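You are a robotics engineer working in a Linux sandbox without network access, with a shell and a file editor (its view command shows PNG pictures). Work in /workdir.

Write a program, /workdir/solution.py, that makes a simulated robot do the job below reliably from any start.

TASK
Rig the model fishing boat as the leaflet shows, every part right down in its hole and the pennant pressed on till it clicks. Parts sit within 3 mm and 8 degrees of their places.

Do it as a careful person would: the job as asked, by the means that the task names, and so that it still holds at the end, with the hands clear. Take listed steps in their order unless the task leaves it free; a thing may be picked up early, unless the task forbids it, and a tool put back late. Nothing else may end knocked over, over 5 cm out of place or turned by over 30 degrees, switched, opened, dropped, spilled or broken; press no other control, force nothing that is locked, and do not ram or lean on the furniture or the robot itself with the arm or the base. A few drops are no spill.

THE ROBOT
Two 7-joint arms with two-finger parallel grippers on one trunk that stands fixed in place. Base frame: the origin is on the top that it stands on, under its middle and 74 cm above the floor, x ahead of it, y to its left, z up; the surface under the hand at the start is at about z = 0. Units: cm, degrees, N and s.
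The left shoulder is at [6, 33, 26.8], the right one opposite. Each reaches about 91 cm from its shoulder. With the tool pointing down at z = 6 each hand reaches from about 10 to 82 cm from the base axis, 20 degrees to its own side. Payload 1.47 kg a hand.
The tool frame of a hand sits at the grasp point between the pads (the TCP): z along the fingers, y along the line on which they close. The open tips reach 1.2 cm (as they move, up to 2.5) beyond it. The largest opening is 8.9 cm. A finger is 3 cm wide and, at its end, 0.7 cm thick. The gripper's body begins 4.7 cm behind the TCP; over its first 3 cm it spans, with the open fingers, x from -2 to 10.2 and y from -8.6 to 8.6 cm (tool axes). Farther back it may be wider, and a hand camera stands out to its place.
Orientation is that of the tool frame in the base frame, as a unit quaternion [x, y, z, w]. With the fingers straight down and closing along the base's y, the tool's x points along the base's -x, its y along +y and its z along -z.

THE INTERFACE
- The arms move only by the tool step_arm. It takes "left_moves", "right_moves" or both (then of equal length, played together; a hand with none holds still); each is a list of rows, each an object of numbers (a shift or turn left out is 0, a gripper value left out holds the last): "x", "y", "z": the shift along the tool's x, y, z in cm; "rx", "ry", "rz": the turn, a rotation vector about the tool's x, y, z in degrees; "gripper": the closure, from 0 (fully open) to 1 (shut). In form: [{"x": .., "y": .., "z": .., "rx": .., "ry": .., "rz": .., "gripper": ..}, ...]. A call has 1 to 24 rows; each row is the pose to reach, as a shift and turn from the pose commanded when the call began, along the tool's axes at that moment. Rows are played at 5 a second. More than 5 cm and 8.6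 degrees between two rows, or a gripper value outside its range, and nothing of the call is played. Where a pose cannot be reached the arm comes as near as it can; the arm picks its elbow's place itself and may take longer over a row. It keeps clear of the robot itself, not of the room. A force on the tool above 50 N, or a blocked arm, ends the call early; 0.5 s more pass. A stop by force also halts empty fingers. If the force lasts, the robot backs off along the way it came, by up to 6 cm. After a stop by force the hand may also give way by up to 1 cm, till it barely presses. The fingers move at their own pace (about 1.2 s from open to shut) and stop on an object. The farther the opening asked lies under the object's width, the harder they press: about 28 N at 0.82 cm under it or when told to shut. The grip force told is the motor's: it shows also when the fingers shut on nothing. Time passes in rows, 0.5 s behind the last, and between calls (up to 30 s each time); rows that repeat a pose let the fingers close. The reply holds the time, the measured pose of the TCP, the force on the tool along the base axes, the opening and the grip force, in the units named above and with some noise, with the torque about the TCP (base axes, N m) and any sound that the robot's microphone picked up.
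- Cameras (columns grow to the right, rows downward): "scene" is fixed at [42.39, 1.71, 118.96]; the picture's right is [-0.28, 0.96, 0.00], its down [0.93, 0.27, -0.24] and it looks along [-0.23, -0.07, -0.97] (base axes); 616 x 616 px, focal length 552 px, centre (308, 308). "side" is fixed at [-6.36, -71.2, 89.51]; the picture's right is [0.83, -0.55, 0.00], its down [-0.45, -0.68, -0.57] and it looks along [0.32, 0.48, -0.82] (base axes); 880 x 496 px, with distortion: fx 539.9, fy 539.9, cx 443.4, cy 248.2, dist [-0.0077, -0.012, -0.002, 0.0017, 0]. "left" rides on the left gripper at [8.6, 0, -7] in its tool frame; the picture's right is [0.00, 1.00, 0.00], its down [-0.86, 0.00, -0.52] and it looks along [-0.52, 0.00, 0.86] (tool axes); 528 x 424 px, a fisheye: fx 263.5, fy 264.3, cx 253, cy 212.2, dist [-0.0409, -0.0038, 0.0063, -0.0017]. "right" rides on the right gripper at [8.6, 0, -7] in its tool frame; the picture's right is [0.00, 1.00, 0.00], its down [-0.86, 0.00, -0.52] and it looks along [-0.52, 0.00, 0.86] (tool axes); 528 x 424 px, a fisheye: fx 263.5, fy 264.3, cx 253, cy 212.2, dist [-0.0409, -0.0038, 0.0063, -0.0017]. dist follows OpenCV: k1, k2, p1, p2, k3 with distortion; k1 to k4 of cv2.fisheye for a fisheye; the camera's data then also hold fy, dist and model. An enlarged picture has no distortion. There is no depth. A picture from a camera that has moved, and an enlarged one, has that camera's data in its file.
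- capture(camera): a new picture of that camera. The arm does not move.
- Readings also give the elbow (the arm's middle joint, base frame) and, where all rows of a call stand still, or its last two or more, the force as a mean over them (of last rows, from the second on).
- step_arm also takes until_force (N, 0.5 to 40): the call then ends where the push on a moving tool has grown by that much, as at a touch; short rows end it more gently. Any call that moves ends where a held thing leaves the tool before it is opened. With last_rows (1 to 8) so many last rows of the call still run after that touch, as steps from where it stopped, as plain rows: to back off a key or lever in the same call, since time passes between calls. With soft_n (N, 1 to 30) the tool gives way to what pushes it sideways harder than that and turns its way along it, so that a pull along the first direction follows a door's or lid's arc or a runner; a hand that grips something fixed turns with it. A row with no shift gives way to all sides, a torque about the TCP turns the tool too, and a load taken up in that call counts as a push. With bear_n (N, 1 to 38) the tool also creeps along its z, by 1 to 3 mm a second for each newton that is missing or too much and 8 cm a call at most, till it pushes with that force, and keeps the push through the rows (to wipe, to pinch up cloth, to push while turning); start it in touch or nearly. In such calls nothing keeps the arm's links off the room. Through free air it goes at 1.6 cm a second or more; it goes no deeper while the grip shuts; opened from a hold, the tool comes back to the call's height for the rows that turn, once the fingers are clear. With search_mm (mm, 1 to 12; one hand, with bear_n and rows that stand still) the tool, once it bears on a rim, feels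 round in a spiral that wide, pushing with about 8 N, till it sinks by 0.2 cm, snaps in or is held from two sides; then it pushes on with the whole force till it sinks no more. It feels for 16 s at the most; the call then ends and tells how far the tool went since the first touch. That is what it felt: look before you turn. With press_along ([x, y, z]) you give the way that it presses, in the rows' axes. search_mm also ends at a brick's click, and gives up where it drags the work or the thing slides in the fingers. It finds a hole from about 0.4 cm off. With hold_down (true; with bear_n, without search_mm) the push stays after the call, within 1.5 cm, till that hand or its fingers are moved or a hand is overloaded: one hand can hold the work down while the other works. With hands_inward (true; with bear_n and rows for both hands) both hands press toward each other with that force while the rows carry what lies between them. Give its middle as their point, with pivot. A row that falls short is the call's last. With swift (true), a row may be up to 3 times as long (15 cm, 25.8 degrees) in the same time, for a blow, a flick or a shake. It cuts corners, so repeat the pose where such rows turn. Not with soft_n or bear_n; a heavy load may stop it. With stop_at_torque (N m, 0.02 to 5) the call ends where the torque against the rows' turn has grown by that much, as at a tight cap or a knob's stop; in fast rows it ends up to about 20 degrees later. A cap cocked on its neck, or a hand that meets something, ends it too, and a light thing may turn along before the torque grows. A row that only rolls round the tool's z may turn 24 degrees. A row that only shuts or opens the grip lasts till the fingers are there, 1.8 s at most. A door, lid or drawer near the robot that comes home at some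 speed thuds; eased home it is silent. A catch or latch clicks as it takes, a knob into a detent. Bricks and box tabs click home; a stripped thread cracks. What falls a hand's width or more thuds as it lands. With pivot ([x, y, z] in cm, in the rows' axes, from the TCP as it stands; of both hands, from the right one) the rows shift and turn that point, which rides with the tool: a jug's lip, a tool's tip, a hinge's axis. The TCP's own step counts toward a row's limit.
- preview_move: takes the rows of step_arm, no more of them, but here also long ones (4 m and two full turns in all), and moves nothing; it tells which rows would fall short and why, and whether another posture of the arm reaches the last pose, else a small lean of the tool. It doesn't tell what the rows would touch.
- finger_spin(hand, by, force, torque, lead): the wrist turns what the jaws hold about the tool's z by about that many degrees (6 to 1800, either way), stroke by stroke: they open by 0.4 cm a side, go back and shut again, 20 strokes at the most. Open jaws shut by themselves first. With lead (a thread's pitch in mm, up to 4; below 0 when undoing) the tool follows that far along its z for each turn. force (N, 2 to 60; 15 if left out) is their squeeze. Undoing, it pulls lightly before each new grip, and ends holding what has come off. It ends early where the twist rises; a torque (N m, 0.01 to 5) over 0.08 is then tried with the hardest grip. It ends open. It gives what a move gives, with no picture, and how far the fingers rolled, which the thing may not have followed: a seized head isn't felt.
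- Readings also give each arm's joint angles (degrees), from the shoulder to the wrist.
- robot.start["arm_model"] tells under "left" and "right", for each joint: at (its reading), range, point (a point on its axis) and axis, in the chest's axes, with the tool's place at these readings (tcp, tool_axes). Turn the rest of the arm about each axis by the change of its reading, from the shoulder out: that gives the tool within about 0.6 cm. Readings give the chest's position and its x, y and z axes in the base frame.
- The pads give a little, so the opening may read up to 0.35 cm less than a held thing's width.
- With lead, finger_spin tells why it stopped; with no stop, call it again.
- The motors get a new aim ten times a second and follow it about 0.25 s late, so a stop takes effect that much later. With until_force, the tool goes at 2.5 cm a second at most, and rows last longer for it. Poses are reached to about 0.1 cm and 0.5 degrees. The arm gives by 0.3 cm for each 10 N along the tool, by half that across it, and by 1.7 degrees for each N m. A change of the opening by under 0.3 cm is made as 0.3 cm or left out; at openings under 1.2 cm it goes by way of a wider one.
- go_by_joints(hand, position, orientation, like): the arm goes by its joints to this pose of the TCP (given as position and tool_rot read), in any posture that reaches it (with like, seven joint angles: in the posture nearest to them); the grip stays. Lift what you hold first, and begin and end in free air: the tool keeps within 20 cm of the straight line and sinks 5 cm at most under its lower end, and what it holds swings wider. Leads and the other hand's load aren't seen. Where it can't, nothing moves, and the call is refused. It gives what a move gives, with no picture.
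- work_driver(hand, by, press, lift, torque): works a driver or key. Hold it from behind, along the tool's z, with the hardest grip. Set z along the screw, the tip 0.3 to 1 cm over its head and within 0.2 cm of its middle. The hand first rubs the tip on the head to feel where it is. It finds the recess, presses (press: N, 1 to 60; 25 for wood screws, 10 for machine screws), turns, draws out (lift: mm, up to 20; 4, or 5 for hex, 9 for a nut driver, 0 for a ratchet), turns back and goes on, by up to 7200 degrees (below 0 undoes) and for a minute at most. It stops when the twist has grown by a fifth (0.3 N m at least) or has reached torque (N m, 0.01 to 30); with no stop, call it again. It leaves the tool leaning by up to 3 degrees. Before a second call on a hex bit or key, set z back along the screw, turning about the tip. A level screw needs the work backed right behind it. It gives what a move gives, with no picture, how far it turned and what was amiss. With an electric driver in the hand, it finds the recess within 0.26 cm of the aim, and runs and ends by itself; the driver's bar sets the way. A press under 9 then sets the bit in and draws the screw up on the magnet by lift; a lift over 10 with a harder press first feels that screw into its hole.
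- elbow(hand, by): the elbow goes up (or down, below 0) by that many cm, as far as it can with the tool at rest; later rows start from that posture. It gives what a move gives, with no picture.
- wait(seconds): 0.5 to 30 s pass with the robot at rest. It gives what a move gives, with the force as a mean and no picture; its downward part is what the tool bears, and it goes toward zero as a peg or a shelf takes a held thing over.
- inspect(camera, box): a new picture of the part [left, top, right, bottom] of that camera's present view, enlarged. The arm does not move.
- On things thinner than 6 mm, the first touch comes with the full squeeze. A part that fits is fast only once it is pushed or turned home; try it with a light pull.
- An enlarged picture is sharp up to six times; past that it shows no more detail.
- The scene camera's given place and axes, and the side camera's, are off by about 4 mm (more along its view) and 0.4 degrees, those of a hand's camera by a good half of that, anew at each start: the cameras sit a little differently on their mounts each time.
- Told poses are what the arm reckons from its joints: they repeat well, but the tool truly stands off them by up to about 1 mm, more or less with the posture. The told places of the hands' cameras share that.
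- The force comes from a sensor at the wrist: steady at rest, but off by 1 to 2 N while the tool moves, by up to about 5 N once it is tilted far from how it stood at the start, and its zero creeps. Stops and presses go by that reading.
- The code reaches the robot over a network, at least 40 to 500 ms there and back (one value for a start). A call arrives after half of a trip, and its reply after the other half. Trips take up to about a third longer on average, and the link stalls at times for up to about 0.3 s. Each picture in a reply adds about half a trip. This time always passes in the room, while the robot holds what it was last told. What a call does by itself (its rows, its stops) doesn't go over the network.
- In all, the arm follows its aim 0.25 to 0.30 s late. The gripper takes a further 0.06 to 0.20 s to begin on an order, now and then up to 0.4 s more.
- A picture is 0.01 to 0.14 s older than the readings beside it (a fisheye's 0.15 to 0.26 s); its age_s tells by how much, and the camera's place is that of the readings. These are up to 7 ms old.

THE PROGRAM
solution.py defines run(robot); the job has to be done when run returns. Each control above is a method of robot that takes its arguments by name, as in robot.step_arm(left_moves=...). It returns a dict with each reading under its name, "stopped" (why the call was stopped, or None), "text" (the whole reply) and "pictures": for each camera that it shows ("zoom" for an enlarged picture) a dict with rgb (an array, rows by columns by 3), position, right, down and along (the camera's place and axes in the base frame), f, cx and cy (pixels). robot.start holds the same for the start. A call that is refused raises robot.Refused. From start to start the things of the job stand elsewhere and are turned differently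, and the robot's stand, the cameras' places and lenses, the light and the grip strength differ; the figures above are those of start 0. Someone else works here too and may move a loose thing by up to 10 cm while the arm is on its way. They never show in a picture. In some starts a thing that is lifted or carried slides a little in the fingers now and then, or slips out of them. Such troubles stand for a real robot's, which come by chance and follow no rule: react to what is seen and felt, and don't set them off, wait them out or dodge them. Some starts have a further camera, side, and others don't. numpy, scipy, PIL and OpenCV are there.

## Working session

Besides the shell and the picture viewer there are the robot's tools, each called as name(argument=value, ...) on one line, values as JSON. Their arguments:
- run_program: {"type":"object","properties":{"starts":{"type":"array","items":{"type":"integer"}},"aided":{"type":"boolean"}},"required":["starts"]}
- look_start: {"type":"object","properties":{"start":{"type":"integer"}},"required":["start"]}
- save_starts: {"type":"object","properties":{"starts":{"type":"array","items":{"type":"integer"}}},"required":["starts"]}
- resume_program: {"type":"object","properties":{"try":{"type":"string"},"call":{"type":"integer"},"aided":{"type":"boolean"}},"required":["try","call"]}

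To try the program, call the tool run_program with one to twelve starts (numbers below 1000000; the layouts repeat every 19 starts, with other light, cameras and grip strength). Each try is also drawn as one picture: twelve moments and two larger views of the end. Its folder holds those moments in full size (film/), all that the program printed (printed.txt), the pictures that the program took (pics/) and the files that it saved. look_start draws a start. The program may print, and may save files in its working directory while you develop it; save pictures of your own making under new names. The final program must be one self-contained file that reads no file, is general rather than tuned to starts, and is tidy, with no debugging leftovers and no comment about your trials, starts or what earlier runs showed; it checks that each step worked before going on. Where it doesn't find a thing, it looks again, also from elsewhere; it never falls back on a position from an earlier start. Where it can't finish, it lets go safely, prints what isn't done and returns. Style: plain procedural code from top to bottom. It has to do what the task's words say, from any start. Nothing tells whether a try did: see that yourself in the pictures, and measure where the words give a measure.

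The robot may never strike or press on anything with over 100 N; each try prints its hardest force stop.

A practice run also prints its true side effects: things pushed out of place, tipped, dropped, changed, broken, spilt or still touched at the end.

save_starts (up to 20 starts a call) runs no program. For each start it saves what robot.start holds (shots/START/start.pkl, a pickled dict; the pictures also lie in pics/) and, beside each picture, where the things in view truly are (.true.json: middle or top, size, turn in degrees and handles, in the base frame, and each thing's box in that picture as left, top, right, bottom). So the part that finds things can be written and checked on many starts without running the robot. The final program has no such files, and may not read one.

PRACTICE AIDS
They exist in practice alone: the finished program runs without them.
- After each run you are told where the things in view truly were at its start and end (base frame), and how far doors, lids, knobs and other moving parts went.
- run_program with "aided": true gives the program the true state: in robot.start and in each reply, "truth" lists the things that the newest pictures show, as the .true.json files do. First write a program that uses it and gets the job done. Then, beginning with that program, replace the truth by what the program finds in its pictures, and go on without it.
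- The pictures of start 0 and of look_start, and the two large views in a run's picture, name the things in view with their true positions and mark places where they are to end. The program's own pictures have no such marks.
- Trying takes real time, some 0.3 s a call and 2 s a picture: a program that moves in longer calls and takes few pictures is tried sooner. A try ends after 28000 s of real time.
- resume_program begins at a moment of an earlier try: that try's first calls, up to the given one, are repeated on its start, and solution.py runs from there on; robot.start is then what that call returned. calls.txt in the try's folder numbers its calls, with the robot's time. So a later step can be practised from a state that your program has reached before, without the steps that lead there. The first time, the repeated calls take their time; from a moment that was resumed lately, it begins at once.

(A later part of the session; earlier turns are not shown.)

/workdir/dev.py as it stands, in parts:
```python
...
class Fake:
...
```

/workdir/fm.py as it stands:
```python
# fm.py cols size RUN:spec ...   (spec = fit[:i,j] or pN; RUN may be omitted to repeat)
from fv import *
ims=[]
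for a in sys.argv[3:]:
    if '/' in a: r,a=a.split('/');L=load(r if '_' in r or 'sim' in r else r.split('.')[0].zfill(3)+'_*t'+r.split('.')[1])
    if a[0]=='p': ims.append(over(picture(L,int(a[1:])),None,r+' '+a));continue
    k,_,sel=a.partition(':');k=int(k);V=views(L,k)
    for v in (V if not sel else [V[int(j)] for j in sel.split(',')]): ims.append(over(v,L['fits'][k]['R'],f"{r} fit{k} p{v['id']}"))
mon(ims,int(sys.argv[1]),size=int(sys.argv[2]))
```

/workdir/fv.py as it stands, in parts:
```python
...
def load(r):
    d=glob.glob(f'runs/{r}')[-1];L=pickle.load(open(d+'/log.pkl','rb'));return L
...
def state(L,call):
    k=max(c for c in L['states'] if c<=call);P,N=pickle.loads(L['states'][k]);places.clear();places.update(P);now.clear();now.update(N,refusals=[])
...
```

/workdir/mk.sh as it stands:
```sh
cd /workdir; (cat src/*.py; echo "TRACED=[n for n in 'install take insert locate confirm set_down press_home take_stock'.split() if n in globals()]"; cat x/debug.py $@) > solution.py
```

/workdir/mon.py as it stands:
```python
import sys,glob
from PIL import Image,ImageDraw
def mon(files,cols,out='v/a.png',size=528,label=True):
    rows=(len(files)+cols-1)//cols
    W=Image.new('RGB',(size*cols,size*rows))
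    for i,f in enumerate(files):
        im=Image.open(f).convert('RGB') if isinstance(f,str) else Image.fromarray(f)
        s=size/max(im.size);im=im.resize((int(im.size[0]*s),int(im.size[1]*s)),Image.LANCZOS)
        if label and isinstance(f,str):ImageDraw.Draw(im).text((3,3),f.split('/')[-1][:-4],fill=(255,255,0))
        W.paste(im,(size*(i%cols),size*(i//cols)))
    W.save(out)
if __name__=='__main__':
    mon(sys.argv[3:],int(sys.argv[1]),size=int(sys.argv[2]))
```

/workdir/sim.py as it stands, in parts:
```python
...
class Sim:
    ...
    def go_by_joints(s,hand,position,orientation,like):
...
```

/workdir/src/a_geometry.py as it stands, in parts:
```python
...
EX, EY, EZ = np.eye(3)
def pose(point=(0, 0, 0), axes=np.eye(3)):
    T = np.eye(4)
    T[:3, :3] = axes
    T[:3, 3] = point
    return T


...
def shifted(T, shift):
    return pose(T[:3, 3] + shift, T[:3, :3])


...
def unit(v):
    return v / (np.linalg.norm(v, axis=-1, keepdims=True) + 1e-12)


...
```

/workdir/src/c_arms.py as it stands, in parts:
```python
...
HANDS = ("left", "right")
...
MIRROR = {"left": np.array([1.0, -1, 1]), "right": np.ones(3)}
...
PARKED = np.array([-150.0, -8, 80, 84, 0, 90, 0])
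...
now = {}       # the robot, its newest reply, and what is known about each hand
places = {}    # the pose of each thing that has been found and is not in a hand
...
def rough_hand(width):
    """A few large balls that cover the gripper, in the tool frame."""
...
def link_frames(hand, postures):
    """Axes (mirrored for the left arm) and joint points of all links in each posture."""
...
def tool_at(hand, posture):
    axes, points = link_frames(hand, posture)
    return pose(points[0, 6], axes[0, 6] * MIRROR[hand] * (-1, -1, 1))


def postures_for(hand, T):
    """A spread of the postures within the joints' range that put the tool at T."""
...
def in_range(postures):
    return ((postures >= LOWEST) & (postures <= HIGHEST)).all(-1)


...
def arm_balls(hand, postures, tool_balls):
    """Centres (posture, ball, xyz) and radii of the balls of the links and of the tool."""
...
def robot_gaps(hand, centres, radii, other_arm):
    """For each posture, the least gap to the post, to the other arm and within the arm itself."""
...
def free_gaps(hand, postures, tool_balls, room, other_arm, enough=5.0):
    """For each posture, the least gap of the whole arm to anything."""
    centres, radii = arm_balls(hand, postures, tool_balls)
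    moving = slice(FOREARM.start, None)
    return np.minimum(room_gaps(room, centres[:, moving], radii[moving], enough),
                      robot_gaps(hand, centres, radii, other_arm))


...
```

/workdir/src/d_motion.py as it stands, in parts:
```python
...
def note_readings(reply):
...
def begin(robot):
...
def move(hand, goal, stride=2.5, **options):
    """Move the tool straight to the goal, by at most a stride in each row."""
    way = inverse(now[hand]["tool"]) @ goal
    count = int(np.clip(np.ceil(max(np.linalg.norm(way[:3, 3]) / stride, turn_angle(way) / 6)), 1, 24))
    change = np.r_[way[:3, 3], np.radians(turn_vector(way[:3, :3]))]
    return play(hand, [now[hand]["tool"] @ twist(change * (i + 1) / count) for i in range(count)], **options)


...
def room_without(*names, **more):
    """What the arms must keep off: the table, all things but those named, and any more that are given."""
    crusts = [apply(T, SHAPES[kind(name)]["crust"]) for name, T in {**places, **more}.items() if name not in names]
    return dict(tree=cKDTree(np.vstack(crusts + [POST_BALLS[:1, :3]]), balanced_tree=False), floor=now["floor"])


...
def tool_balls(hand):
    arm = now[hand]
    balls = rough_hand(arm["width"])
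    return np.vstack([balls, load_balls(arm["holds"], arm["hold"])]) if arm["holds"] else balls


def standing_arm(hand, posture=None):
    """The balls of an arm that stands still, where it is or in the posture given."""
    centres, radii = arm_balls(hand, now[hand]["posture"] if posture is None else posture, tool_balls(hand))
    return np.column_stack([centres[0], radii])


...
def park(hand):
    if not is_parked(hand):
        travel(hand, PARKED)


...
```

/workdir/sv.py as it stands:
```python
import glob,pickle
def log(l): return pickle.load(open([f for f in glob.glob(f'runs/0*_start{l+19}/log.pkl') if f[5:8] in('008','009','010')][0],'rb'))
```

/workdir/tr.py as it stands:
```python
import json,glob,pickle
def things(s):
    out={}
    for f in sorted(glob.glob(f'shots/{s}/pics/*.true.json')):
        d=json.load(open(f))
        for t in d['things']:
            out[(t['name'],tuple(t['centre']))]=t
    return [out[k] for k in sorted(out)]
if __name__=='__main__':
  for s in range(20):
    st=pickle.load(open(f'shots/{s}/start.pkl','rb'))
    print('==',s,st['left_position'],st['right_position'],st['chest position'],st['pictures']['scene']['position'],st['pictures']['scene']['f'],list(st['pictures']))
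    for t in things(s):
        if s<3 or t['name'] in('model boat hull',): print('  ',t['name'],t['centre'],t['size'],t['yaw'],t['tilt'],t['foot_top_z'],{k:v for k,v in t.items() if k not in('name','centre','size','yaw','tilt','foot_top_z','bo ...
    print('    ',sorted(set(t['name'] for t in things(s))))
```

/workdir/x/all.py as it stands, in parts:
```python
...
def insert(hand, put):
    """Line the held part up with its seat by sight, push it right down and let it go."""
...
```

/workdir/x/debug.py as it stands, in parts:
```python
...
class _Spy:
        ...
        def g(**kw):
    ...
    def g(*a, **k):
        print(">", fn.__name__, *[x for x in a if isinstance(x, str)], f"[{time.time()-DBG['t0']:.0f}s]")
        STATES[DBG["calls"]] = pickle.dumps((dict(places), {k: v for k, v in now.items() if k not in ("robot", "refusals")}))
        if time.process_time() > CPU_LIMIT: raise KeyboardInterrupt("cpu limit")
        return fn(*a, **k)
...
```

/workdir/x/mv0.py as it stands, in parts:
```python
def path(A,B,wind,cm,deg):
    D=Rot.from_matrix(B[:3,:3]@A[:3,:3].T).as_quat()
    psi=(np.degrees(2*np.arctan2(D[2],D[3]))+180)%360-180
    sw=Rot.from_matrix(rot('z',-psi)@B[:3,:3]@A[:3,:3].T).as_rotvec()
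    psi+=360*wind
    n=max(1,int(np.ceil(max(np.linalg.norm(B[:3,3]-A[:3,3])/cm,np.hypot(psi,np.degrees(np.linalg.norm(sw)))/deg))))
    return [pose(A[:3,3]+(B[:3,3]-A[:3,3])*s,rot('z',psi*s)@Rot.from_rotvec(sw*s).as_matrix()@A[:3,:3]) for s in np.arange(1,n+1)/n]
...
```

View /workdir/runs/028_start61/film.png

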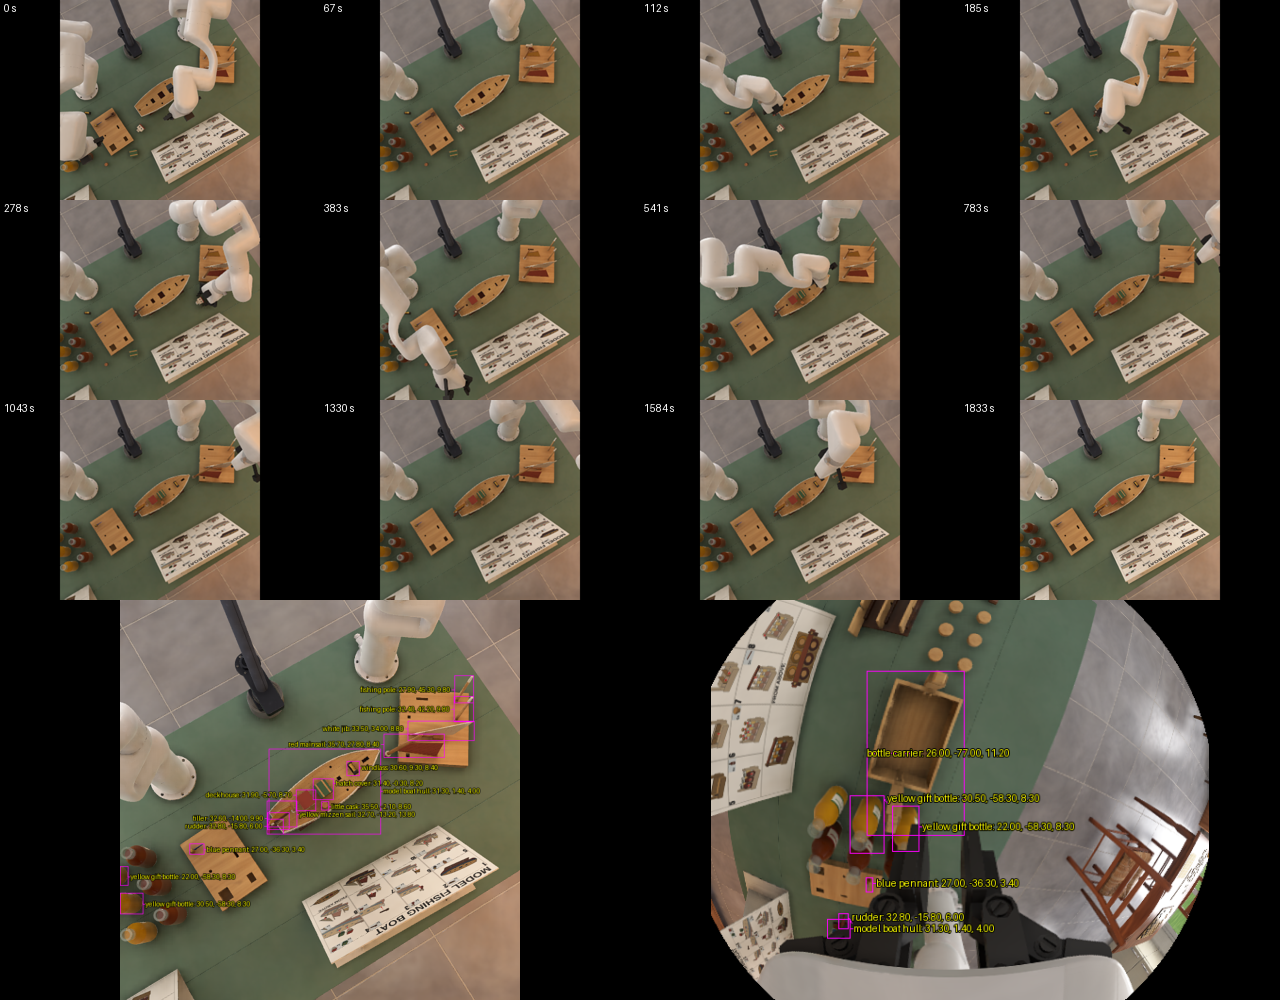

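```bash
cd /workdir && grep -A3 "CLOSER\|search" runs/028_start62/printed.txt | grep "CLOSER pole\|search pole" | head -8 | cut -c1-200; python3 fm.py 3 420 28.61/p113 p114 28.62/p151 28.70/p148 28.75/302 
```

```text
  search pole 1 [151] [(0.29, [39.1, 42.6, 0.4], -0.0), (-0.01, [21.6, 6.8, 0.4], -0.0), (-0.1, [20.9, 11.1, 0.4], -0.0)]
  search pole 1 [152, 153, 154, 155, 156] [(0.26, [24.1, 12.7, 8.4], -0.0), (0.18, [35.5, -1.7, 8.4], -0.0), (0.18, [29.8, 8.1, 8.4], -0.0)]
  search pole 1 [157] [(0.13, [25.5, 13.8, 8.4], -0.0), (0.12, [47.0, -33.8, 0.4], -0.0), (-0.04, [26.1, 12.9, 0.4], -0.0)]
  search pole 1 [158] [(0.24, [31.6, 1.2, 8.4], -0.0), (0.04, [28.9, -6.6, 0.4], -0.0), (-0.04, [21.1, 16.0, 0.4], -0.0)]
  CLOSER pole 1 False p159 0.33 [32.3   9.03  8.  ] [0.01 0.05 1.  ]
  search pole 1 [160] [(0.06, [16.2, -6.4, 0.4], -0.0), (-0.01, [8.3, 4.3, 0.4], -0.0), (-0.03, [14.5, 23.5, 0.4], -0.0)]
  search pole 1 [161, 162, 163, 164, 165] [(0.19, [29.4, 0.8, 8.4], -0.0), (0.15, [35.3, 1.1, 8.4], -0.0), (0.08, [29.6, 4.9, 8.4], -0.0)]
  search pole 1 [166] [(0.08, [16.6, 17.0, 0.4], -0.0), (0.05, [22.7, -13.0, 0.4], -0.0), (0.02, [24.5, -17.8, 0.4], -0.0)]
```

View /workdir/v/a.png

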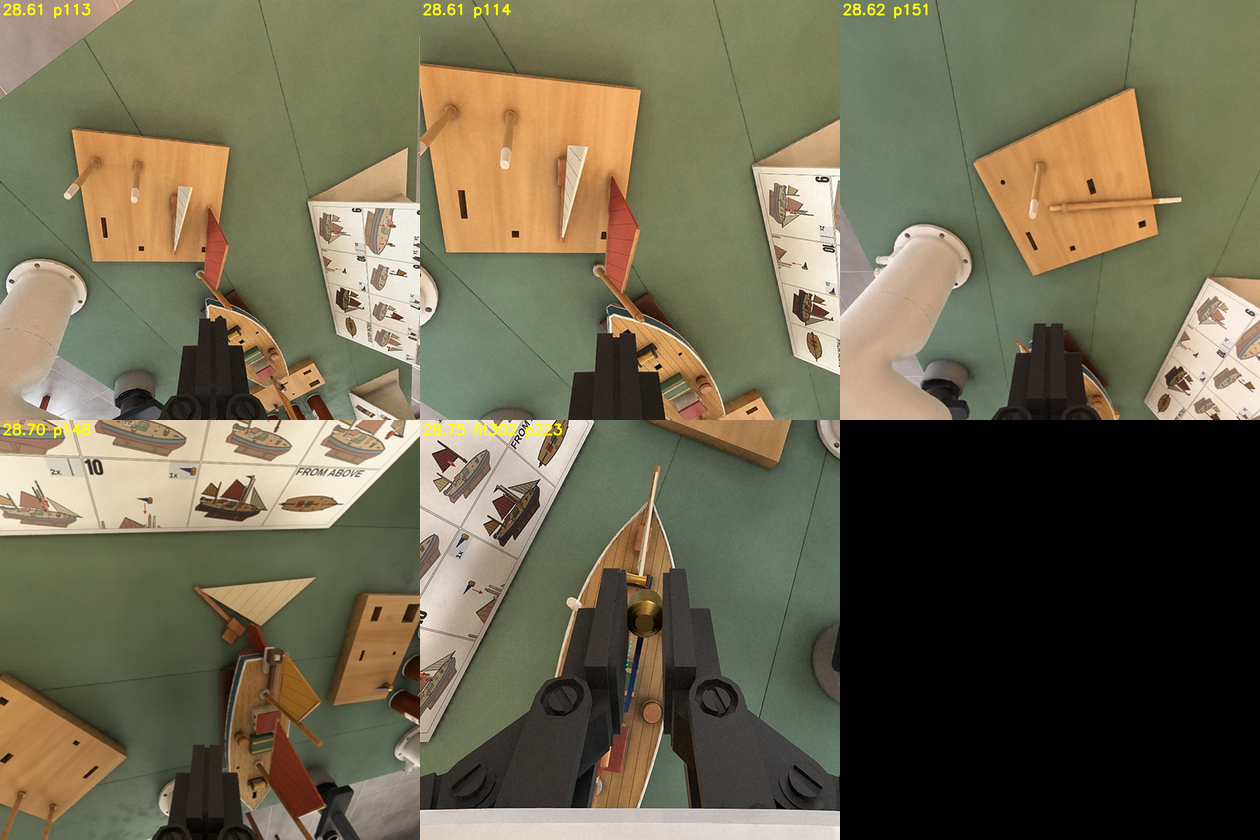

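```bash
cd /workdir && grep -v "^  fit" runs/028_start70/printed.txt | grep -A22 "#57 " | cut -c1-200; sed -n '58,64p' runs/028_start70/calls.txt | cut -c1-400; ls runs/028_start70/film | head -20
```

```text
  #57 t131 step l [45.75, 28.94, 2.72] F[-0.6, 0.1, 0.3] w3.12   
  #58 t136 step l [45.68, 28.98, 11.71] F[-0.4, 0.1, 0.0] w3.08 {'until_force': 20}  
  #59 t147 go_b l [50.55, 23.6, 26.47] F[-0.4, 0.2, 0.0] w3.08   
  #60 t150 go_b l [28.49, 3.29, 30.93] F[-0.7, -0.3, -0.4] w3.08  stopped (left hand): the arm was blocked (forearm on something outside 
Trouble: the left arm was stopped: stopped (left hand): the arm was blocked (forearm on something outside); the commanded pose is now the measured one.
  #61 t162 go_b l [39.39, 6.58, 32.19] F[-0.8, -0.7, -0.3] w3.08   
  REFUSED go_by_joints it found no way there; nothing moved
  REFUSED go_by_joints it found no way there; nothing moved
  REFUSED go_by_joints it found no way there; nothing moved
  REFUSED go_by_joints it found no way there; nothing moved
  REFUSED go_by_joints it found no way there; nothing moved
  #67 t165 go_b l [38.98, 6.06, 38.4] F[-0.5, -0.2, -0.3] w3.08   
  #68 t168 go_b l [26.56, 2.34, 30.37] F[-0.9, 0.3, 0.4] w3.08   
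  PLAN rudder right 4.0 PASS lean 30 15 w 1.2 tcp [-1.51  0.    3.21] x [-0.97  0.   -0.26] to [0, 0, 9]
> take rudder [451s]
  #70 t170 step r [24.76, -77.5, 44.62] F[-0.1, 0.0, 0.2] w3.0   
  #71 t173 go_b r [49.62, -47.74, 44.48] F[0.3, -0.3, 0.2] w3.0   
  #72 t176 go_b r [36.33, 0.02, 40.08] F[0.2, -0.1, 0.2] w3.0   
  #74 t180 step r [33.39, 0.08, 35.01] F[0.2, 0.2, 0.3] w3.0 {'until_force': 6}  
  #76 t182 step r [33.4, 0.09, 35.03] F[0.3, 0.0, 0.1] w1.21   
  #77 t184 step l [26.58, 2.34, 30.39] F[-0.7, -0.1, 0.0] w4.02   
  #78 t187 step l [26.61, 6.8, 30.45] F[-0.8, -0.6, -0.2] w4.02 {'until_force': 20}  
> insert right [474s]
58 135.7 s step_arm
59 146.9 s go_by_joints
60 149.8 s go_by_joints
61 161.9 s go_by_joints
62 165.2 s go_by_joints
63 167.8 s go_by_joints
64 168.2 s inspect
00_0s.png
01_24s.png
02_82s.png
03_112s.png
04_162s.png
05_202s.png
06_259s.png
07_325s.png
08_406s.png
09_541s.png
10_674s.png
11_820s.png
```

```bash
cd /workdir && cat > x/q1.py <<'EOF'
import sys;sys.path.insert(0,'/workdir')
from fv import *
L=load('028_start70')
print(sorted(L['states'])[:20])
state(L,69)
print({k:(v[:3,3].round(1).tolist(),round(float(np.degrees(np.arctan2(v[1,0],v[0,0]))))) for k,v in places.items() if k in('leaflet','hull','clutter')})
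print(now['left']['posture'])
tool=now['left']['tool']
room=room_without('rudder')
T=pose((28.49,3.29,30.93),tool[:3,:3])
for q in [now['left']['posture']]:
    c,r=arm_balls('left',q,tool_balls('left'));print(np.column_stack([c[0],r])[:24].round(1)); print(room['tree'].query(c[0])[0][:24]-r[:24])
EOF
python3 x/q1.py; python3 -c "
import cv2,numpy as np
a=[cv2.imread('runs/028_start70/film/'+f) for f in ('03_112s.png','04_162s.png','11_820s.png')]
print(a[0].shape);cv2.imwrite('v/a.png',cv2.resize(np.hstack(a),None,fx=.7,fy=.7))"
```

```text
[2, 24, 32, 35, 36, 40, 47, 51, 69, 78, 95, 103, 118, 121, 128, 144, 147, 160, 222, 227]
{'hull': ([22.6, 21.1, 8.0], -179), 'leaflet': ([54.2, 30.7, 0.0], 2), 'clutter': ([30.6, -19.4, -0.0], 0)}
[105.8 -69.4 -99.7 163.8 -97.3 -22.6  48.6]
[[-0.7 34.9 26.8  5.8]
 [-0.2 40.6 28.9  5. ]
 [ 2.1 44.8 30.7  5.5]
 [ 7.9 43.2 30.7  5.5]
 [10.3 48.3 32.8  4.8]
 [12.8 53.5 34.7  4.8]
 [18.7 57.1 39.   5.3]
 [18.4 59.  34.4  5. ]
 [18.1 60.9 29.8  5.3]
 [22.3 58.1 27.3  4.5]
 [26.  54.  26.9  5. ]
 [26.5 50.6 32.5  5. ]
 [26.6 46.  30.6  4.6]
 [26.7 41.4 28.7  4.6]
 [30.8 36.7 27.1  4. ]
 [33.  32.1 25.3  3.8]
 [31.6 27.  23.1  4.6]
 [25.6 27.1 22.7  4.8]
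 [26.7 31.1 29.8  4.3]
 [26.6 25.6 30.4  4.3]
 [26.6 20.3 30.4  4.8]
 [26.6 14.8 30.4  4.5]
 [33.1 10.7 36.9  2.2]
 [30.8 13.1 34.6  2.4]]
[ 1.34  5.2   7.62  6.55 11.91 11.42 15.1  10.58  5.61  5.    5.4  10.   10.8  11.12 14.31 14.41 10.37  9.74 14.41 15.7  17.2  17.76 27.14 24.26]
(400, 640, 3)
```

View /workdir/v/a.png

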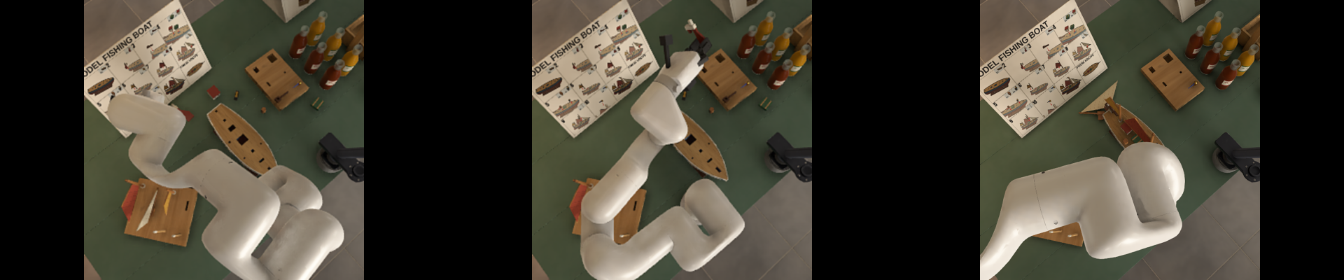

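```bash
cd /workdir && cat x/res.py; cat > solution.py <<'EOF'
def run(robot):
    print(robot.start["text"][:1500])
    for c in ("scene","side"):
        try: robot.capture(camera=c)
        except Exception as e: print(e)
    robot.capture(camera="right")
EOF
```

```text
def restore(robot, run, call):
    L = pickle.load(open(f"/workdir/runs/{run}/log.pkl", "rb"))
    P, N = pickle.loads(L["states"][max(c for c in L["states"] if c <= call)])
    places.update(P); now.update(N, robot=robot)
    robot.start = dict(pickle.load(open(f"/workdir/shots/{int(run.split('start')[1]) % 19}/start.pkl", "rb")), **{k: v for k, v in robot.start.items() if k != "pictures"})
    note_readings(robot.start); DBG["calls"] = call
    return L
```

resume_program(try="028_start70", call=60)

```text
start 70: the program ran to its end; ended at 151 s after 3 calls; force stops 0; side effects: boat rudder is still touched; picture: runs/029_start70/film.png
truly, at the start (base frame, cm): model boat hull middle [22.8, 21.1, 4.0], turned -179.0 degrees; red mainsail middle [31.3, 61.9, 11.1], turned -52.0 degrees; white jib middle [26.6, 59.0, 8.8], turned -52.0 degrees; yellow mizzen sail middle [24.2, 53.2, 8.2], turned -52.0 degrees; fishing pole middle [14.1, 57.1, 9.8], turned -52.0 degrees; fishing pole middle [18.4, 60.5, 9.8], turned -52.0 degrees; deckhouse middle [46.0, 16.3, 1.9], turned -91.0 degrees; hatch cover middle [18.0, -10.6, 1.2], turned -170.0 degrees; windlass middle [39.9, 10.3, 1.6], turned -143.0 degrees; little cask middle [28.9, 6.7, 1.8], turned 22.0 degrees; rudder middle [20.6, 48.8, 5.1], turned -52.0 degrees; tiller middle [28.4, -2.0, 3.1], turned -92.0 degrees; blue pennant middle [28.2, -9.0, 3.4], turned -92.0 degrees; fittings rack middle [35.3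, -5.8, 1.7], turned -92.0 degrees; brown gift bottle middle [39.0, -19.5, 8.3], turned -76.0 degrees; brown gift bottle middle [30.5, -19.5, 8.3], turned -88.0 degrees
truly, at the end (base frame, cm): model boat hull middle [22.8, 21.1, 4.0], turned -179.0 degrees; red mainsail middle [31.3, 61.9, 11.1], turned -52.0 degrees; white jib middle [26.6, 59.0, 8.8], turned -52.0 degrees; yellow mizzen sail middle [24.2, 53.2, 8.2], turned -52.0 degrees; fishing pole middle [14.1, 57.1, 9.8], turned -52.0 degrees; fishing pole middle [18.5, 60.5, 9.8], turned -52.0 degrees; deckhouse middle [46.0, 16.3, 1.9], turned -91.0 degrees; hatch cover middle [18.0, -10.6, 1.2], turned -170.0 degrees; windlass middle [39.9, 10.3, 1.6], turned -143.0 degrees; little cask middle [28.9, 6.7, 1.8], turned 22.0 degrees; rudder middle [31.4, 1.1, 32.1], turned 9.0 degrees; tiller middle [28.4, -2.0, 3.1], turned -92.0 degrees; blue pennant middle [28.2, -9.0, 3.4], turned -92.0 degrees; fittings rack middle [35.3, -5.8, 1.7], turned -92.0 degrees; brown gift bottle middle [30.5, -19.5, 8.3], turned -88.0 degrees; brown gift bottle middle [22.0, -19.5, 8.3], turned -100.0 degrees
clock: 149.8
left_position: [28.49, 3.28, 30.96]
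left_tool_rot: [0.684, -0.269, 0.289, 0.614]
left_wrist_force: [-0.7, -0.3, -0.4]
left_ft_torque: [-0.04, 0.02, 0.13]
left_grip_width: 3.08
left_gripper_force: 27.6
left_joint angles: [91.7, -83.5, -75.1, 177.4, -7.5, -3.1, -23.8]
left_elbow: [11.89, 61.8, 31.51]
right_position: [24.75, -77.51, 44.62]
right_tool_rot: [0.818, -0.567, 0.013, 0.093]
right_wrist_force: [-0.1, 0.0, 0.2]
right_ft_torque: [0.01, -0.02, 0.02]
right_grip_width: 8.85
right_gripper_force: 0.0
right_joint angles: [-143.9, -4.3, 77.3, 83.9, -4.1, 90.2, 2.9]
right_elbow: [9.9, -36.51, 56.11]
the left forearm leant on something, up to 27 N
chest position: [0.01, -0.01, 26.79]
chest axes: [[1.0, 0.0, 0.0], [0.0, 1.0, 0.0], [0.0, 0.0, 1.0]]
stops so far: 1
stopped (left hand): the arm was blocked (forearm on something outside); the commanded pose is now the measured one
```

resume_program(try="028_start70", call=59)

```text
start 70: the program ran to its end; ended at 148 s after 3 calls; force stops 0; side effects: boat rudder is still touched; picture: runs/030_start70/film.png
truly, at the start (base frame, cm): model boat hull middle [22.8, 21.1, 4.0], turned -179.0 degrees; red mainsail middle [31.3, 61.9, 11.1], turned -52.0 degrees; white jib middle [26.6, 59.0, 8.8], turned -52.0 degrees; yellow mizzen sail middle [24.2, 53.2, 8.2], turned -52.0 degrees; fishing pole middle [14.1, 57.1, 9.8], turned -52.0 degrees; fishing pole middle [18.4, 60.5, 9.8], turned -52.0 degrees; deckhouse middle [46.0, 16.3, 1.9], turned -91.0 degrees; hatch cover middle [18.0, -10.6, 1.2], turned -170.0 degrees; windlass middle [39.9, 10.3, 1.6], turned -143.0 degrees; little cask middle [28.9, 6.7, 1.8], turned 22.0 degrees; rudder middle [20.6, 48.8, 5.1], turned -52.0 degrees; tiller middle [28.4, -2.0, 3.1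], turned -92.0 degrees; blue pennant middle [28.2, -9.0, 3.4], turned -92.0 degrees; fittings rack middle [35.3, -5.8, 1.7], turned -92.0 degrees; brown gift bottle middle [39.0, -19.5, 8.3], turned -76.0 degrees; brown gift bottle middle [30.5, -19.5, 8.3], turned -88.0 degrees
truly, at the end (base frame, cm): model boat hull middle [22.8, 21.1, 4.0], turned -179.0 degrees; red mainsail middle [31.3, 61.9, 11.1], turned -52.0 degrees; white jib middle [26.6, 59.0, 8.8], turned -52.0 degrees; yellow mizzen sail middle [24.2, 53.2, 8.2], turned -52.0 degrees; fishing pole middle [14.1, 57.1, 9.8], turned -52.0 degrees; fishing pole middle [18.4, 60.5, 9.8], turned -52.0 degrees; deckhouse middle [46.0, 16.3, 1.9], turned -91.0 degrees; hatch cover middle [18.0, -10.6, 1.2], turned -170.0 degrees; windlass middle [39.9, 10.3, 1.6], turned -143.0 degrees; little cask middle [28.9, 6.7, 1.8], turned 22.0 degrees; rudder middle [54.4, 23.8, 26.5], turned 77.0 degrees; tiller middle [28.4, -2.0, 3.1], turned -92.0 degrees; blue pennant middle [28.2, -9.0, 3.4], turned -92.0 degrees; leaflet middle [64.0, 31.1, 13.3], turned -88.0 degrees; fittings rack middle [35.3, -5.8, 1.7], turned -92.0 degrees; short divider middle [35.4, -72.5, 3.6], turned -90.0 degrees
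clock: 146.9
left_position: [50.56, 23.58, 26.48]
left_tool_rot: [0.931, -0.086, 0.342, 0.098]
left_wrist_force: [-0.4, 0.2, 0.0]
left_ft_torque: [-0.03, 0.0, 0.01]
left_grip_width: 3.08
left_gripper_force: 27.6
left_joint angles: [47.8, -31.7, -41.8, 152.2, -37.6, 14.0, 26.0]
left_elbow: [0.49, 44.3, 53.81]
right_position: [24.75, -77.5, 44.62]
right_tool_rot: [0.818, -0.567, 0.013, 0.093]
right_wrist_force: [0.2, -0.1, 0.3]
right_ft_torque: [0.03, 0.04, 0.0]
right_grip_width: 8.85
right_gripper_force: 0.0
right_joint angles: [-143.9, -4.3, 77.3, 83.9, -4.1, 90.2, 2.9]
right_elbow: [9.9, -36.51, 56.11]
chest position: [0.01, -0.01, 26.79]
chest axes: [[1.0, 0.0, 0.0], [0.0, 1.0, 0.0], [0.0, 0.0, 1.0]]
```

```bash
cd /workdir && cat >> x/q1.py <<'EOF'
print('----')
q0=np.array([47.8, -31.7, -41.8, 152.2, -37.6, 14.0, 26.0]);q1=np.array([91.7, -83.5, -75.1, 177.4, -7.5, -3.1, -23.8])
for t in (.5,.7,.8,.9,1):
    q=q0+(q1-q0)*t;c,r=arm_balls('left',q,tool_balls('left'));d,i=room['tree'].query(c[0]);g=(d-r)[5:];k=g.argmin()+5
    print(t,tool_at('left',q)[:3,3],k,c[0][k],g.min().round(1),room['tree'].data[i[k]])
T=tool_at('left',q1)
P=postures_for('left',T);print(P[np.argsort(abs(P-q1).max(1))[:8]])
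print(T)
EOF
python3 x/q1.py | sed -n '/----/,$p'
```

```text
----
0.5 [42.19 13.13 29.49] 17 [25.04 31.38 36.15] 16.8 [10.81 32.99 20.  ]
0.7 [37.53  8.92 30.04] 9 [13.18 60.58 33.91] 10.8 [13.82 57.46 18.9 ]
0.8 [34.81  6.9  30.3 ] 9 [14.89 60.46 30.77] 7.8 [17.98 60.5  18.9 ]
0.9 [31.81  5.   30.59] 9 [16.58 59.89 27.62] 4.4 [17.98 60.5  18.9 ]
1 [28.5   3.28 30.95] 9 [18.18 58.87 24.5 ] 1.3 [18.17 60.32 18.9 ]
[[ 93.82 -84.22 -89.33 173.2  -55.32  -1.24  10.  ]
 [ 94.3  -85.17 -90.72 172.17 -61.77  -0.29  15.  ]
 [ 93.12 -82.41 -56.94 173.69  51.99  -1.59 -65.  ]
 [ 94.75 -86.76 -91.95 171.08 -68.19   1.22  20.  ]
 [ 93.09 -81.53 -55.49 172.7   58.5   -0.82 -70.  ]
 [ 95.12 -89.65 -93.11 169.94 -74.79   3.93  25.  ]
 [ 92.78 -80.26 -54.17 171.64  64.93   0.36 -75.  ]
 [ 95.14 -96.69 -94.57 168.76 -82.5   10.58  30.  ]]
[[ 0.69 -0.72  0.06 28.5 ]
 [-0.01 -0.1  -0.99  3.28]
 [ 0.73  0.68 -0.08 30.95]
 [ 0.    0.    0.    1.  ]]
```

```bash
cd /workdir && cat > x/exp7.py <<'EOF'
def _run(robot):
    begin(robot)
    for hand in HANDS:
        tool = now[hand]["tool"]
        move(hand, shifted(tool, max(0, 40 - tool[2, 3]) * EZ), 4)
    park("right"); now["floor"] = 33
    rng = np.random.default_rng(1); D = []; hand = "left"
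    room, other = room_without(), standing_arm("right")
    while len(D) < 220:
        q0 = now[hand]["posture"]
        q = q0 + rng.normal(size=7) * 30
        if rng.random() < .25: q[5] = rng.normal() * 10
        if rng.random() < .25: q[3] = rng.uniform(160, 174)
        if not in_range(q) or free_gaps(hand, np.linspace(q0, q, 25)[3:], tool_balls(hand), room, other).min() < 4: continue
        c = tool_at(hand, q)
        try:
            r = note_readings(robot._r.go_by_joints(hand=hand, position=c[:3, 3].tolist(), orientation=Rotation.from_matrix(c[:3, :3]).as_quat().tolist(), like=q.tolist()))
        except robot.Refused: continue
        if r["stopped"]: print(r["stopped"])
        D.append(np.r_[q0, q, now[hand]["posture"]])
    np.save("D.npy", D)
EOF
sh mk.sh x/exp7.py
```

```text
(no output)
```

run_program(starts=[0], aided=true)

```text
start 0: the program ran to its end; ended at 460 s after 225 calls; force stops 0; side effects: none; picture: runs/031_start0/film.png
truly, at the start (base frame, cm): model boat hull middle [22.3, -0.1, 4.0], turned 110.0 degrees; red mainsail middle [42.2, 29.9, 11.1], turned -112.0 degrees; white jib middle [37.3, 32.5, 8.8], turned -112.0 degrees; yellow mizzen sail middle [31.1, 31.7, 8.2], turned -112.0 degrees; fishing pole middle [29.4, 42.4, 9.8], turned -112.0 degrees; fishing pole middle [34.5, 40.3, 9.8], turned -112.0 degrees; deckhouse middle [40.3, -17.2, 1.9], turned -31.0 degrees; hatch cover middle [43.7, -27.9, 1.2], turned -31.0 degrees; windlass middle [28.1, -48.1, 1.6], turned 83.0 degrees; little cask middle [18.8, -48.9, 1.8], turned 31.0 degrees; rudder middle [25.5, 32.5, 5.1], turned -112.0 degrees; tiller middle [21.2, -26.4, 3.1], turned -112.0 degrees; blue pennant middle [18.6,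 -32.9, 3.4], turned -112.0 degrees; brown gift bottle middle [39.0, -54.5, 8.3], turned -76.0 degrees; brown gift bottle middle [30.5, -54.5, 8.3], turned -88.0 degrees; fittings rack middle [26.4, -32.2, 1.7], turned -112.0 degrees
truly, at the end (base frame, cm): model boat hull middle [22.3, -0.1, 4.0], turned 110.0 degrees; red mainsail middle [42.2, 29.9, 11.1], turned -112.0 degrees; white jib middle [37.3, 32.5, 8.8], turned -112.0 degrees; yellow mizzen sail middle [31.1, 31.7, 8.2], turned -112.0 degrees; fishing pole middle [29.4, 42.4, 9.8], turned -112.0 degrees; fishing pole middle [34.5, 40.3, 9.8], turned -112.0 degrees; deckhouse middle [40.3, -17.2, 1.9], turned -31.0 degrees; hatch cover middle [43.7, -27.9, 1.2], turned -31.0 degrees; windlass middle [28.1, -48.1, 1.6], turned 83.0 degrees; little cask middle [18.8, -48.9, 1.8], turned 31.0 degrees; rudder middle [25.5, 32.5, 5.1], turned -112.0 degrees; tiller middle [21.2, -26.4, 3.1], turned -112.0 degrees; blue pennant middle [18.6, -32.9, 3.4], turned -112.0 degrees; bottle carrier middle [26.0, -82.0, 11.2], turned -90.0 degrees; yellow gift bottle middle [22.0, -63.3, 8.3], turned -100.0 degrees; yellow gift bottle middle [30.5, -63.3, 8.3], turned -88.0 degrees
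```

```bash
cd /workdir && cat > x/q2.py <<'EOF'
import sys;sys.path.insert(0,'/workdir')
from dev import *
begin(Fake(0));D=np.load('runs/031_start0/D.npy');q0,q,r=D[:,:7],D[:,7:14],D[:,14:]
np.set_printoptions(precision=0)
d=np.linalg.norm(arm_balls('left',q,rough_hand(3))[0]-arm_balls('left',r,rough_hand(3))[0],axis=2).max(1)
print(np.percentile(d,[10,50,75,90,95,99,100]).round(1).tolist(),np.percentile(abs(q-r).max(1),[10,50,75,90,95,99,100]))
for i in np.argsort(-d)[:16]:print(round(d[i],1),q[i],r[i]-q[i],q0[i]-q[i])
print([j for j in Fake(0).start['arm_model']['left']['range']])
EOF
python3 x/q2.py
```

```text
[0.2, 0.5, 0.8, 1.3, 1.6, 10.1, 21.4] [ 1.  3.  4.  7.  9. 57. 90.]
21.4 [ 126.  -49.  -52.  102. -126.   52.  -26.] [-71.  35.  29.  -6.  19. -39.  25.] [-53.  42. -15.  -1.  61. -52.  18.]
10.8 [ -89.    4. -101.   83.  -21.    4. -146.] [-88.  -4.  90.  -1. -13.   2.   9.] [ 34. -12.  28.  28.  -7.   4.  17.]
10.6 [  35.  -47.  -63.  108. -118.   49.  -22.] [-15.  20.  -2.  -2.  10. -19.   9.] [ 24.  35.  39. -13. -33.  11. -24.]
8.0 [-124.   36.  -72.   59.    6.   -7. -110.] [ -9.  -7.  11.  -7. -61.   5.  53.] [-23. -32.  43.  31. -13.  58. -31.]
6.1 [  54.  -38.  -97.   81.   97.  -10. -100.] [  5.  12. -18.   3.   3.  12.  11.] [ 23.  30. -26.  -8. -33.  32.   7.]
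5.3 [ 63.  47. -87.  54.  37.   9. -68.] [ -1.  -9.  12.   3. -38.  -4.  24.] [-46. -23.   3.  25.  33. -15. -14.]
3.3 [ -46.   -5.  -73.   72. -102.  -13.  -61.] [ 18.   1. -17.  -7. -21.  -1.  22.] [ 17. -22.  34. -15.  51.  90.   2.]
2.7 [  95.  -41.  -29.   66. -157.   46. -141.] [-7.  3. -1. -1.  4. -2.  5.] [ 21.  11. -36.  18.   1. -47.  -4.]
2.4 [  66.  -45.  -49.   84. -129.   82.  -70.] [-5.  4. -2. -1.  5. -3.  2.] [-20.  30.  -5. -44. -27. -50.  33.]
1.7 [ 20. -27. -61. 103. -99. 119. -82.] [-4.  3.  1.  0.  3. -3.  0.] [ 41. -13.  11. -19. -25. -40.  14.]
1.7 [  28.  -18.  -62.   73. -137.   39. -115.] [-5.  3.  1. -1.  2. -2.  2.] [ 25.  18. -20.  12.  58. -16.  -7.]
1.6 [-82. -50.  22. 125. -53. -51. -36.] [ 4.  1. -1.  1.  0.  2. -3.] [-30.   6. -13. -18. -15.  24.  17.]
1.6 [106. -27. -36. 112. -89.  89. -65.] [-6.  2.  4.  0.  2. -3. -0.] [-90.   3. -23. -10.  -7.  27. -17.]
1.6 [ 120.  -33.  -30.   81.  -60.  -77. -130.] [-5.  1.  1.  0.  4. -2.  2.] [-14.  30. -10.  -6.  53.  66. -14.]
1.5 [-116.  -45.   11.  106.  -70.  -30.  -15.] [ 4.  1. -1.  1.  2.  2. -4.] [ 40.  10.  35. -22.  16.  -2.   2.]
1.4 [ 101.   -1.  -62.   49.  -19.   15. -140.] [-10.   1.   9.  -0.   1.  -0.  -0.] [-22. -39. -42.  40. -39. -23.  16.]
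[[-175.0, 175.0], [-116.0, 118.0], [-175.0, 175.0], [-3.0, 181.0], [-175.0, 175.0], [-95.0, 178.0], [-175.0, 175.0]]
```

```bash
cd /workdir && cat >> x/q2.py <<'EOF'
print('---')
def jac(hand,posture):
    axes, points = (value[0] for value in link_frames(hand, posture))
    spins = np.array([axes[j, :, 1] if j % 2 else axes[j, :, 2] for j in range(7)]) * MIRROR[hand][1]
    return np.vstack([np.cross(spins, points[6] - points).T / 30, spins.T])
S=np.array([np.linalg.svd(jac('left',a))[1][-1] for a in q])
print(np.percentile(S,[2,5,10,25,50]).round(3).tolist())
other=standing_arm('right',PARKED)
def path(a,b):
    P=np.array([tool_at('left',x)[:3,3] for x in np.linspace(a,b,21)]);u=unit(P[-1]-P[0]);e=P-P[0];t=(e@u).clip(0,np.linalg.norm(P[-1]-P[0]))
    c,rr=arm_balls('left',np.linspace(a,b,21),rough_hand(8.8))
    return round(np.linalg.norm(e-t[:,None]*u,axis=1).max(),1),round(min(P[0,2],P[-1,2])-P[:,2].min(),1),round(robot_gaps('left',c,rr,other).min(),1)
for i in np.argsort(-d)[:12]:print(round(d[i],1),round(S[i],3),round(np.linalg.svd(jac('left',r[i]))[1][-1],3),path(q0[i],q[i]),path(q0[i],r[i]))
print([(round(S[i],3),round(d[i],1)) for i in np.argsort(S)[:25]])
print(np.linalg.svd(jac('left',np.array([91.7, -83.5, -75.1, 177.4, -7.5, -3.1, -23.8])))[1][-1],np.linalg.svd(jac('left',np.array([ 95.14,-96.69,-94.57,168.76,-82.5,10.58,30.])))[1][-1])
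EOF
python3 x/q2.py | sed -n '/^---/,$p' | sed 's/np.float64//g'
```

```text
---
[0.024, 0.041, 0.06, 0.083, 0.124]
21.4 0.391 0.162 ((4.4), (0.0), (15.8)) ((2.0), (0.0), (15.8))
10.8 0.041 0.118 ((10.6), (0.0), (16.0)) ((8.4), (0.0), (15.3))
10.6 0.379 0.268 ((12.3), (0.0), (16.0)) ((14.4), (0.0), (16.0))
8.0 0.194 0.095 ((10.4), (0.0), (15.4)) ((12.3), (0.0), (15.7))
6.1 0.028 0.093 ((3.9), (0.0), (15.1)) ((3.3), (0.0), (15.9))
5.3 0.203 0.19 ((13.8), (0.0), (15.4)) ((14.2), (0.0), (15.4))
3.3 0.03 0.036 ((10.4), (0.0), (14.9)) ((12.1), (0.0), (14.8))
2.7 0.296 0.285 ((7.8), (0.0), (15.7)) ((7.6), (0.0), (15.7))
2.4 0.354 0.338 ((7.0), (0.0), (14.4)) ((6.4), (0.0), (14.7))
1.7 0.28 0.273 ((5.6), (0.0), (10.2)) ((5.3), (0.0), (10.6))
1.7 0.19 0.177 ((3.6), (0.0), (16.6)) ((3.8), (0.0), (16.6))
1.6 0.261 0.251 ((4.5), (0.0), (10.1)) ((4.6), (0.0), (10.5))
[((0.005), (0.6)), ((0.019), (0.9)), ((0.019), (0.5)), ((0.022), (0.8)), ((0.023), (1.0)), ((0.025), (1.0)), ((0.028), (6.1)), ((0.03), (3.3)), ((0.031), (0.6)), ((0.036), (1.1)), ((0.04), (0.9)), ((0.041), (10.8)), ((0.045), (0.6)), ((0.045), (0.7)), ((0.047), (0.2)), ((0.048), (0.4)), ((0.05), (0.9)), ((0.052), (1.4)), ((0.054), (0.7)), ((0.057), (0.4)), ((0.057), (0.3)), ((0.059), (0.3)), ((0.061), (0.2)), ((0.061), (0.5)), ((0.062), (0.7))]
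0.29217955840849275 0.11728332980214418
```

```bash
cd /workdir && cat >> x/q2.py <<'EOF'
print('====')
np.set_printoptions(precision=3)
N=np.array([np.linalg.svd(jac('left',a))[2][-1] for a in q]);s=(N*(r-q)).sum(1)
ok=abs(q-r).max(1)<7
for nm,F in (('q',np.hstack([N,N*q])),('q+q0',np.hstack([N,N*q,N*q0]))):
    w=np.ones(len(s))*ok
    for it in range(20):
        c=np.linalg.lstsq(F*w[:,None],s*w,rcond=None)[0];e=s-F@c;w=ok/np.sqrt(1+(e/.5)**2)
    print(nm,c.reshape(-1,7),np.percentile(abs(e),[50,75,90]),np.percentile(abs(s),[50,75,90]))
F=np.hstack([N,N*q]);c=np.linalg.lstsq(F*w[:,None],s*w,rcond=None)[0];p=F@c
for i in np.argsort(-abs(p))[:30]:print((round(p[i],1),round(s[i],1),round(d[i],1)),end=' ')
print();print([(round(p[i],1),round(s[i],1),round(S[i],2)) for i in np.argsort(-d)[:10]])
EOF
python3 x/q2.py | sed -n '/^====/,$p' | sed 's/np.float64//g; s/(\([-0-9.]*\))/\1/g'
```

```text
====
q [[-0.895  0.713 -0.835  3.5   -0.99   3.148 -1.648]
 [-0.061 -0.067 -0.055 -0.056 -0.057 -0.06  -0.065]] [0.766 2.337 5.917] [3.427 5.742 9.07 ]
q+q0 [[-0.659  0.326 -0.706 -0.593 -0.719  2.983 -1.293]
 [-0.065 -0.066 -0.068 -0.072 -0.063 -0.063 -0.068]
 [ 0.007 -0.014  0.012  0.065  0.007 -0.002  0.006]] [0.699 2.265 5.823] [3.427 5.742 9.07 ]
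(12.1, 10.1, 2.7) (11.3, 11.4, 1.3) (-10.9, -10.6, 1.0) (10.7, 12.1, 1.1) (-9.5, -10.5, 1.1) (9.4, 9.8, 0.9) (8.9, 9.1, 2.4) (8.5, 8.4, 1.6) (-8.4, -0.0, 0.3) (-8.4, -85.2, 21.4) (-8.2, -8.5, 1.4) (-7.7, -9.1, 1.2) (7.4, 7.6, 0.8) (-7.3, -3.4, 0.7) (-7.1, -7.2, 1.7) (-7.1, -6.8, 1.5) (-7.0, -11.0, 1.4) (-7.0, -5.7, 0.6) (6.9, 6.9, 1.7) (6.9, 6.8, 1.4) (-6.9, -7.1, 0.6) (6.9, 7.1, 1.6) (6.8, 6.5, 0.9) (6.8, 7.8, 1.3) (-6.7, -13.0, 1.3) (-6.7, -6.9, 0.7) (6.6, 8.5, 1.1) (6.6, 13.5, 1.4) (6.6, 9.7, 1.0) (-6.6, -1.1, 0.2) 
[(-8.4, -85.2, 0.39), (4.4, -36.1, 0.04), (4.9, 34.5, 0.38), (4.5, 80.5, 0.19), (4.7, 24.9, 0.03), (4.9, 47.8, 0.2), (-1.8, 38.9, 0.03), (12.1, 10.1, 0.3), (8.9, 9.1, 0.35), (-7.1, -7.2, 0.28)]
```

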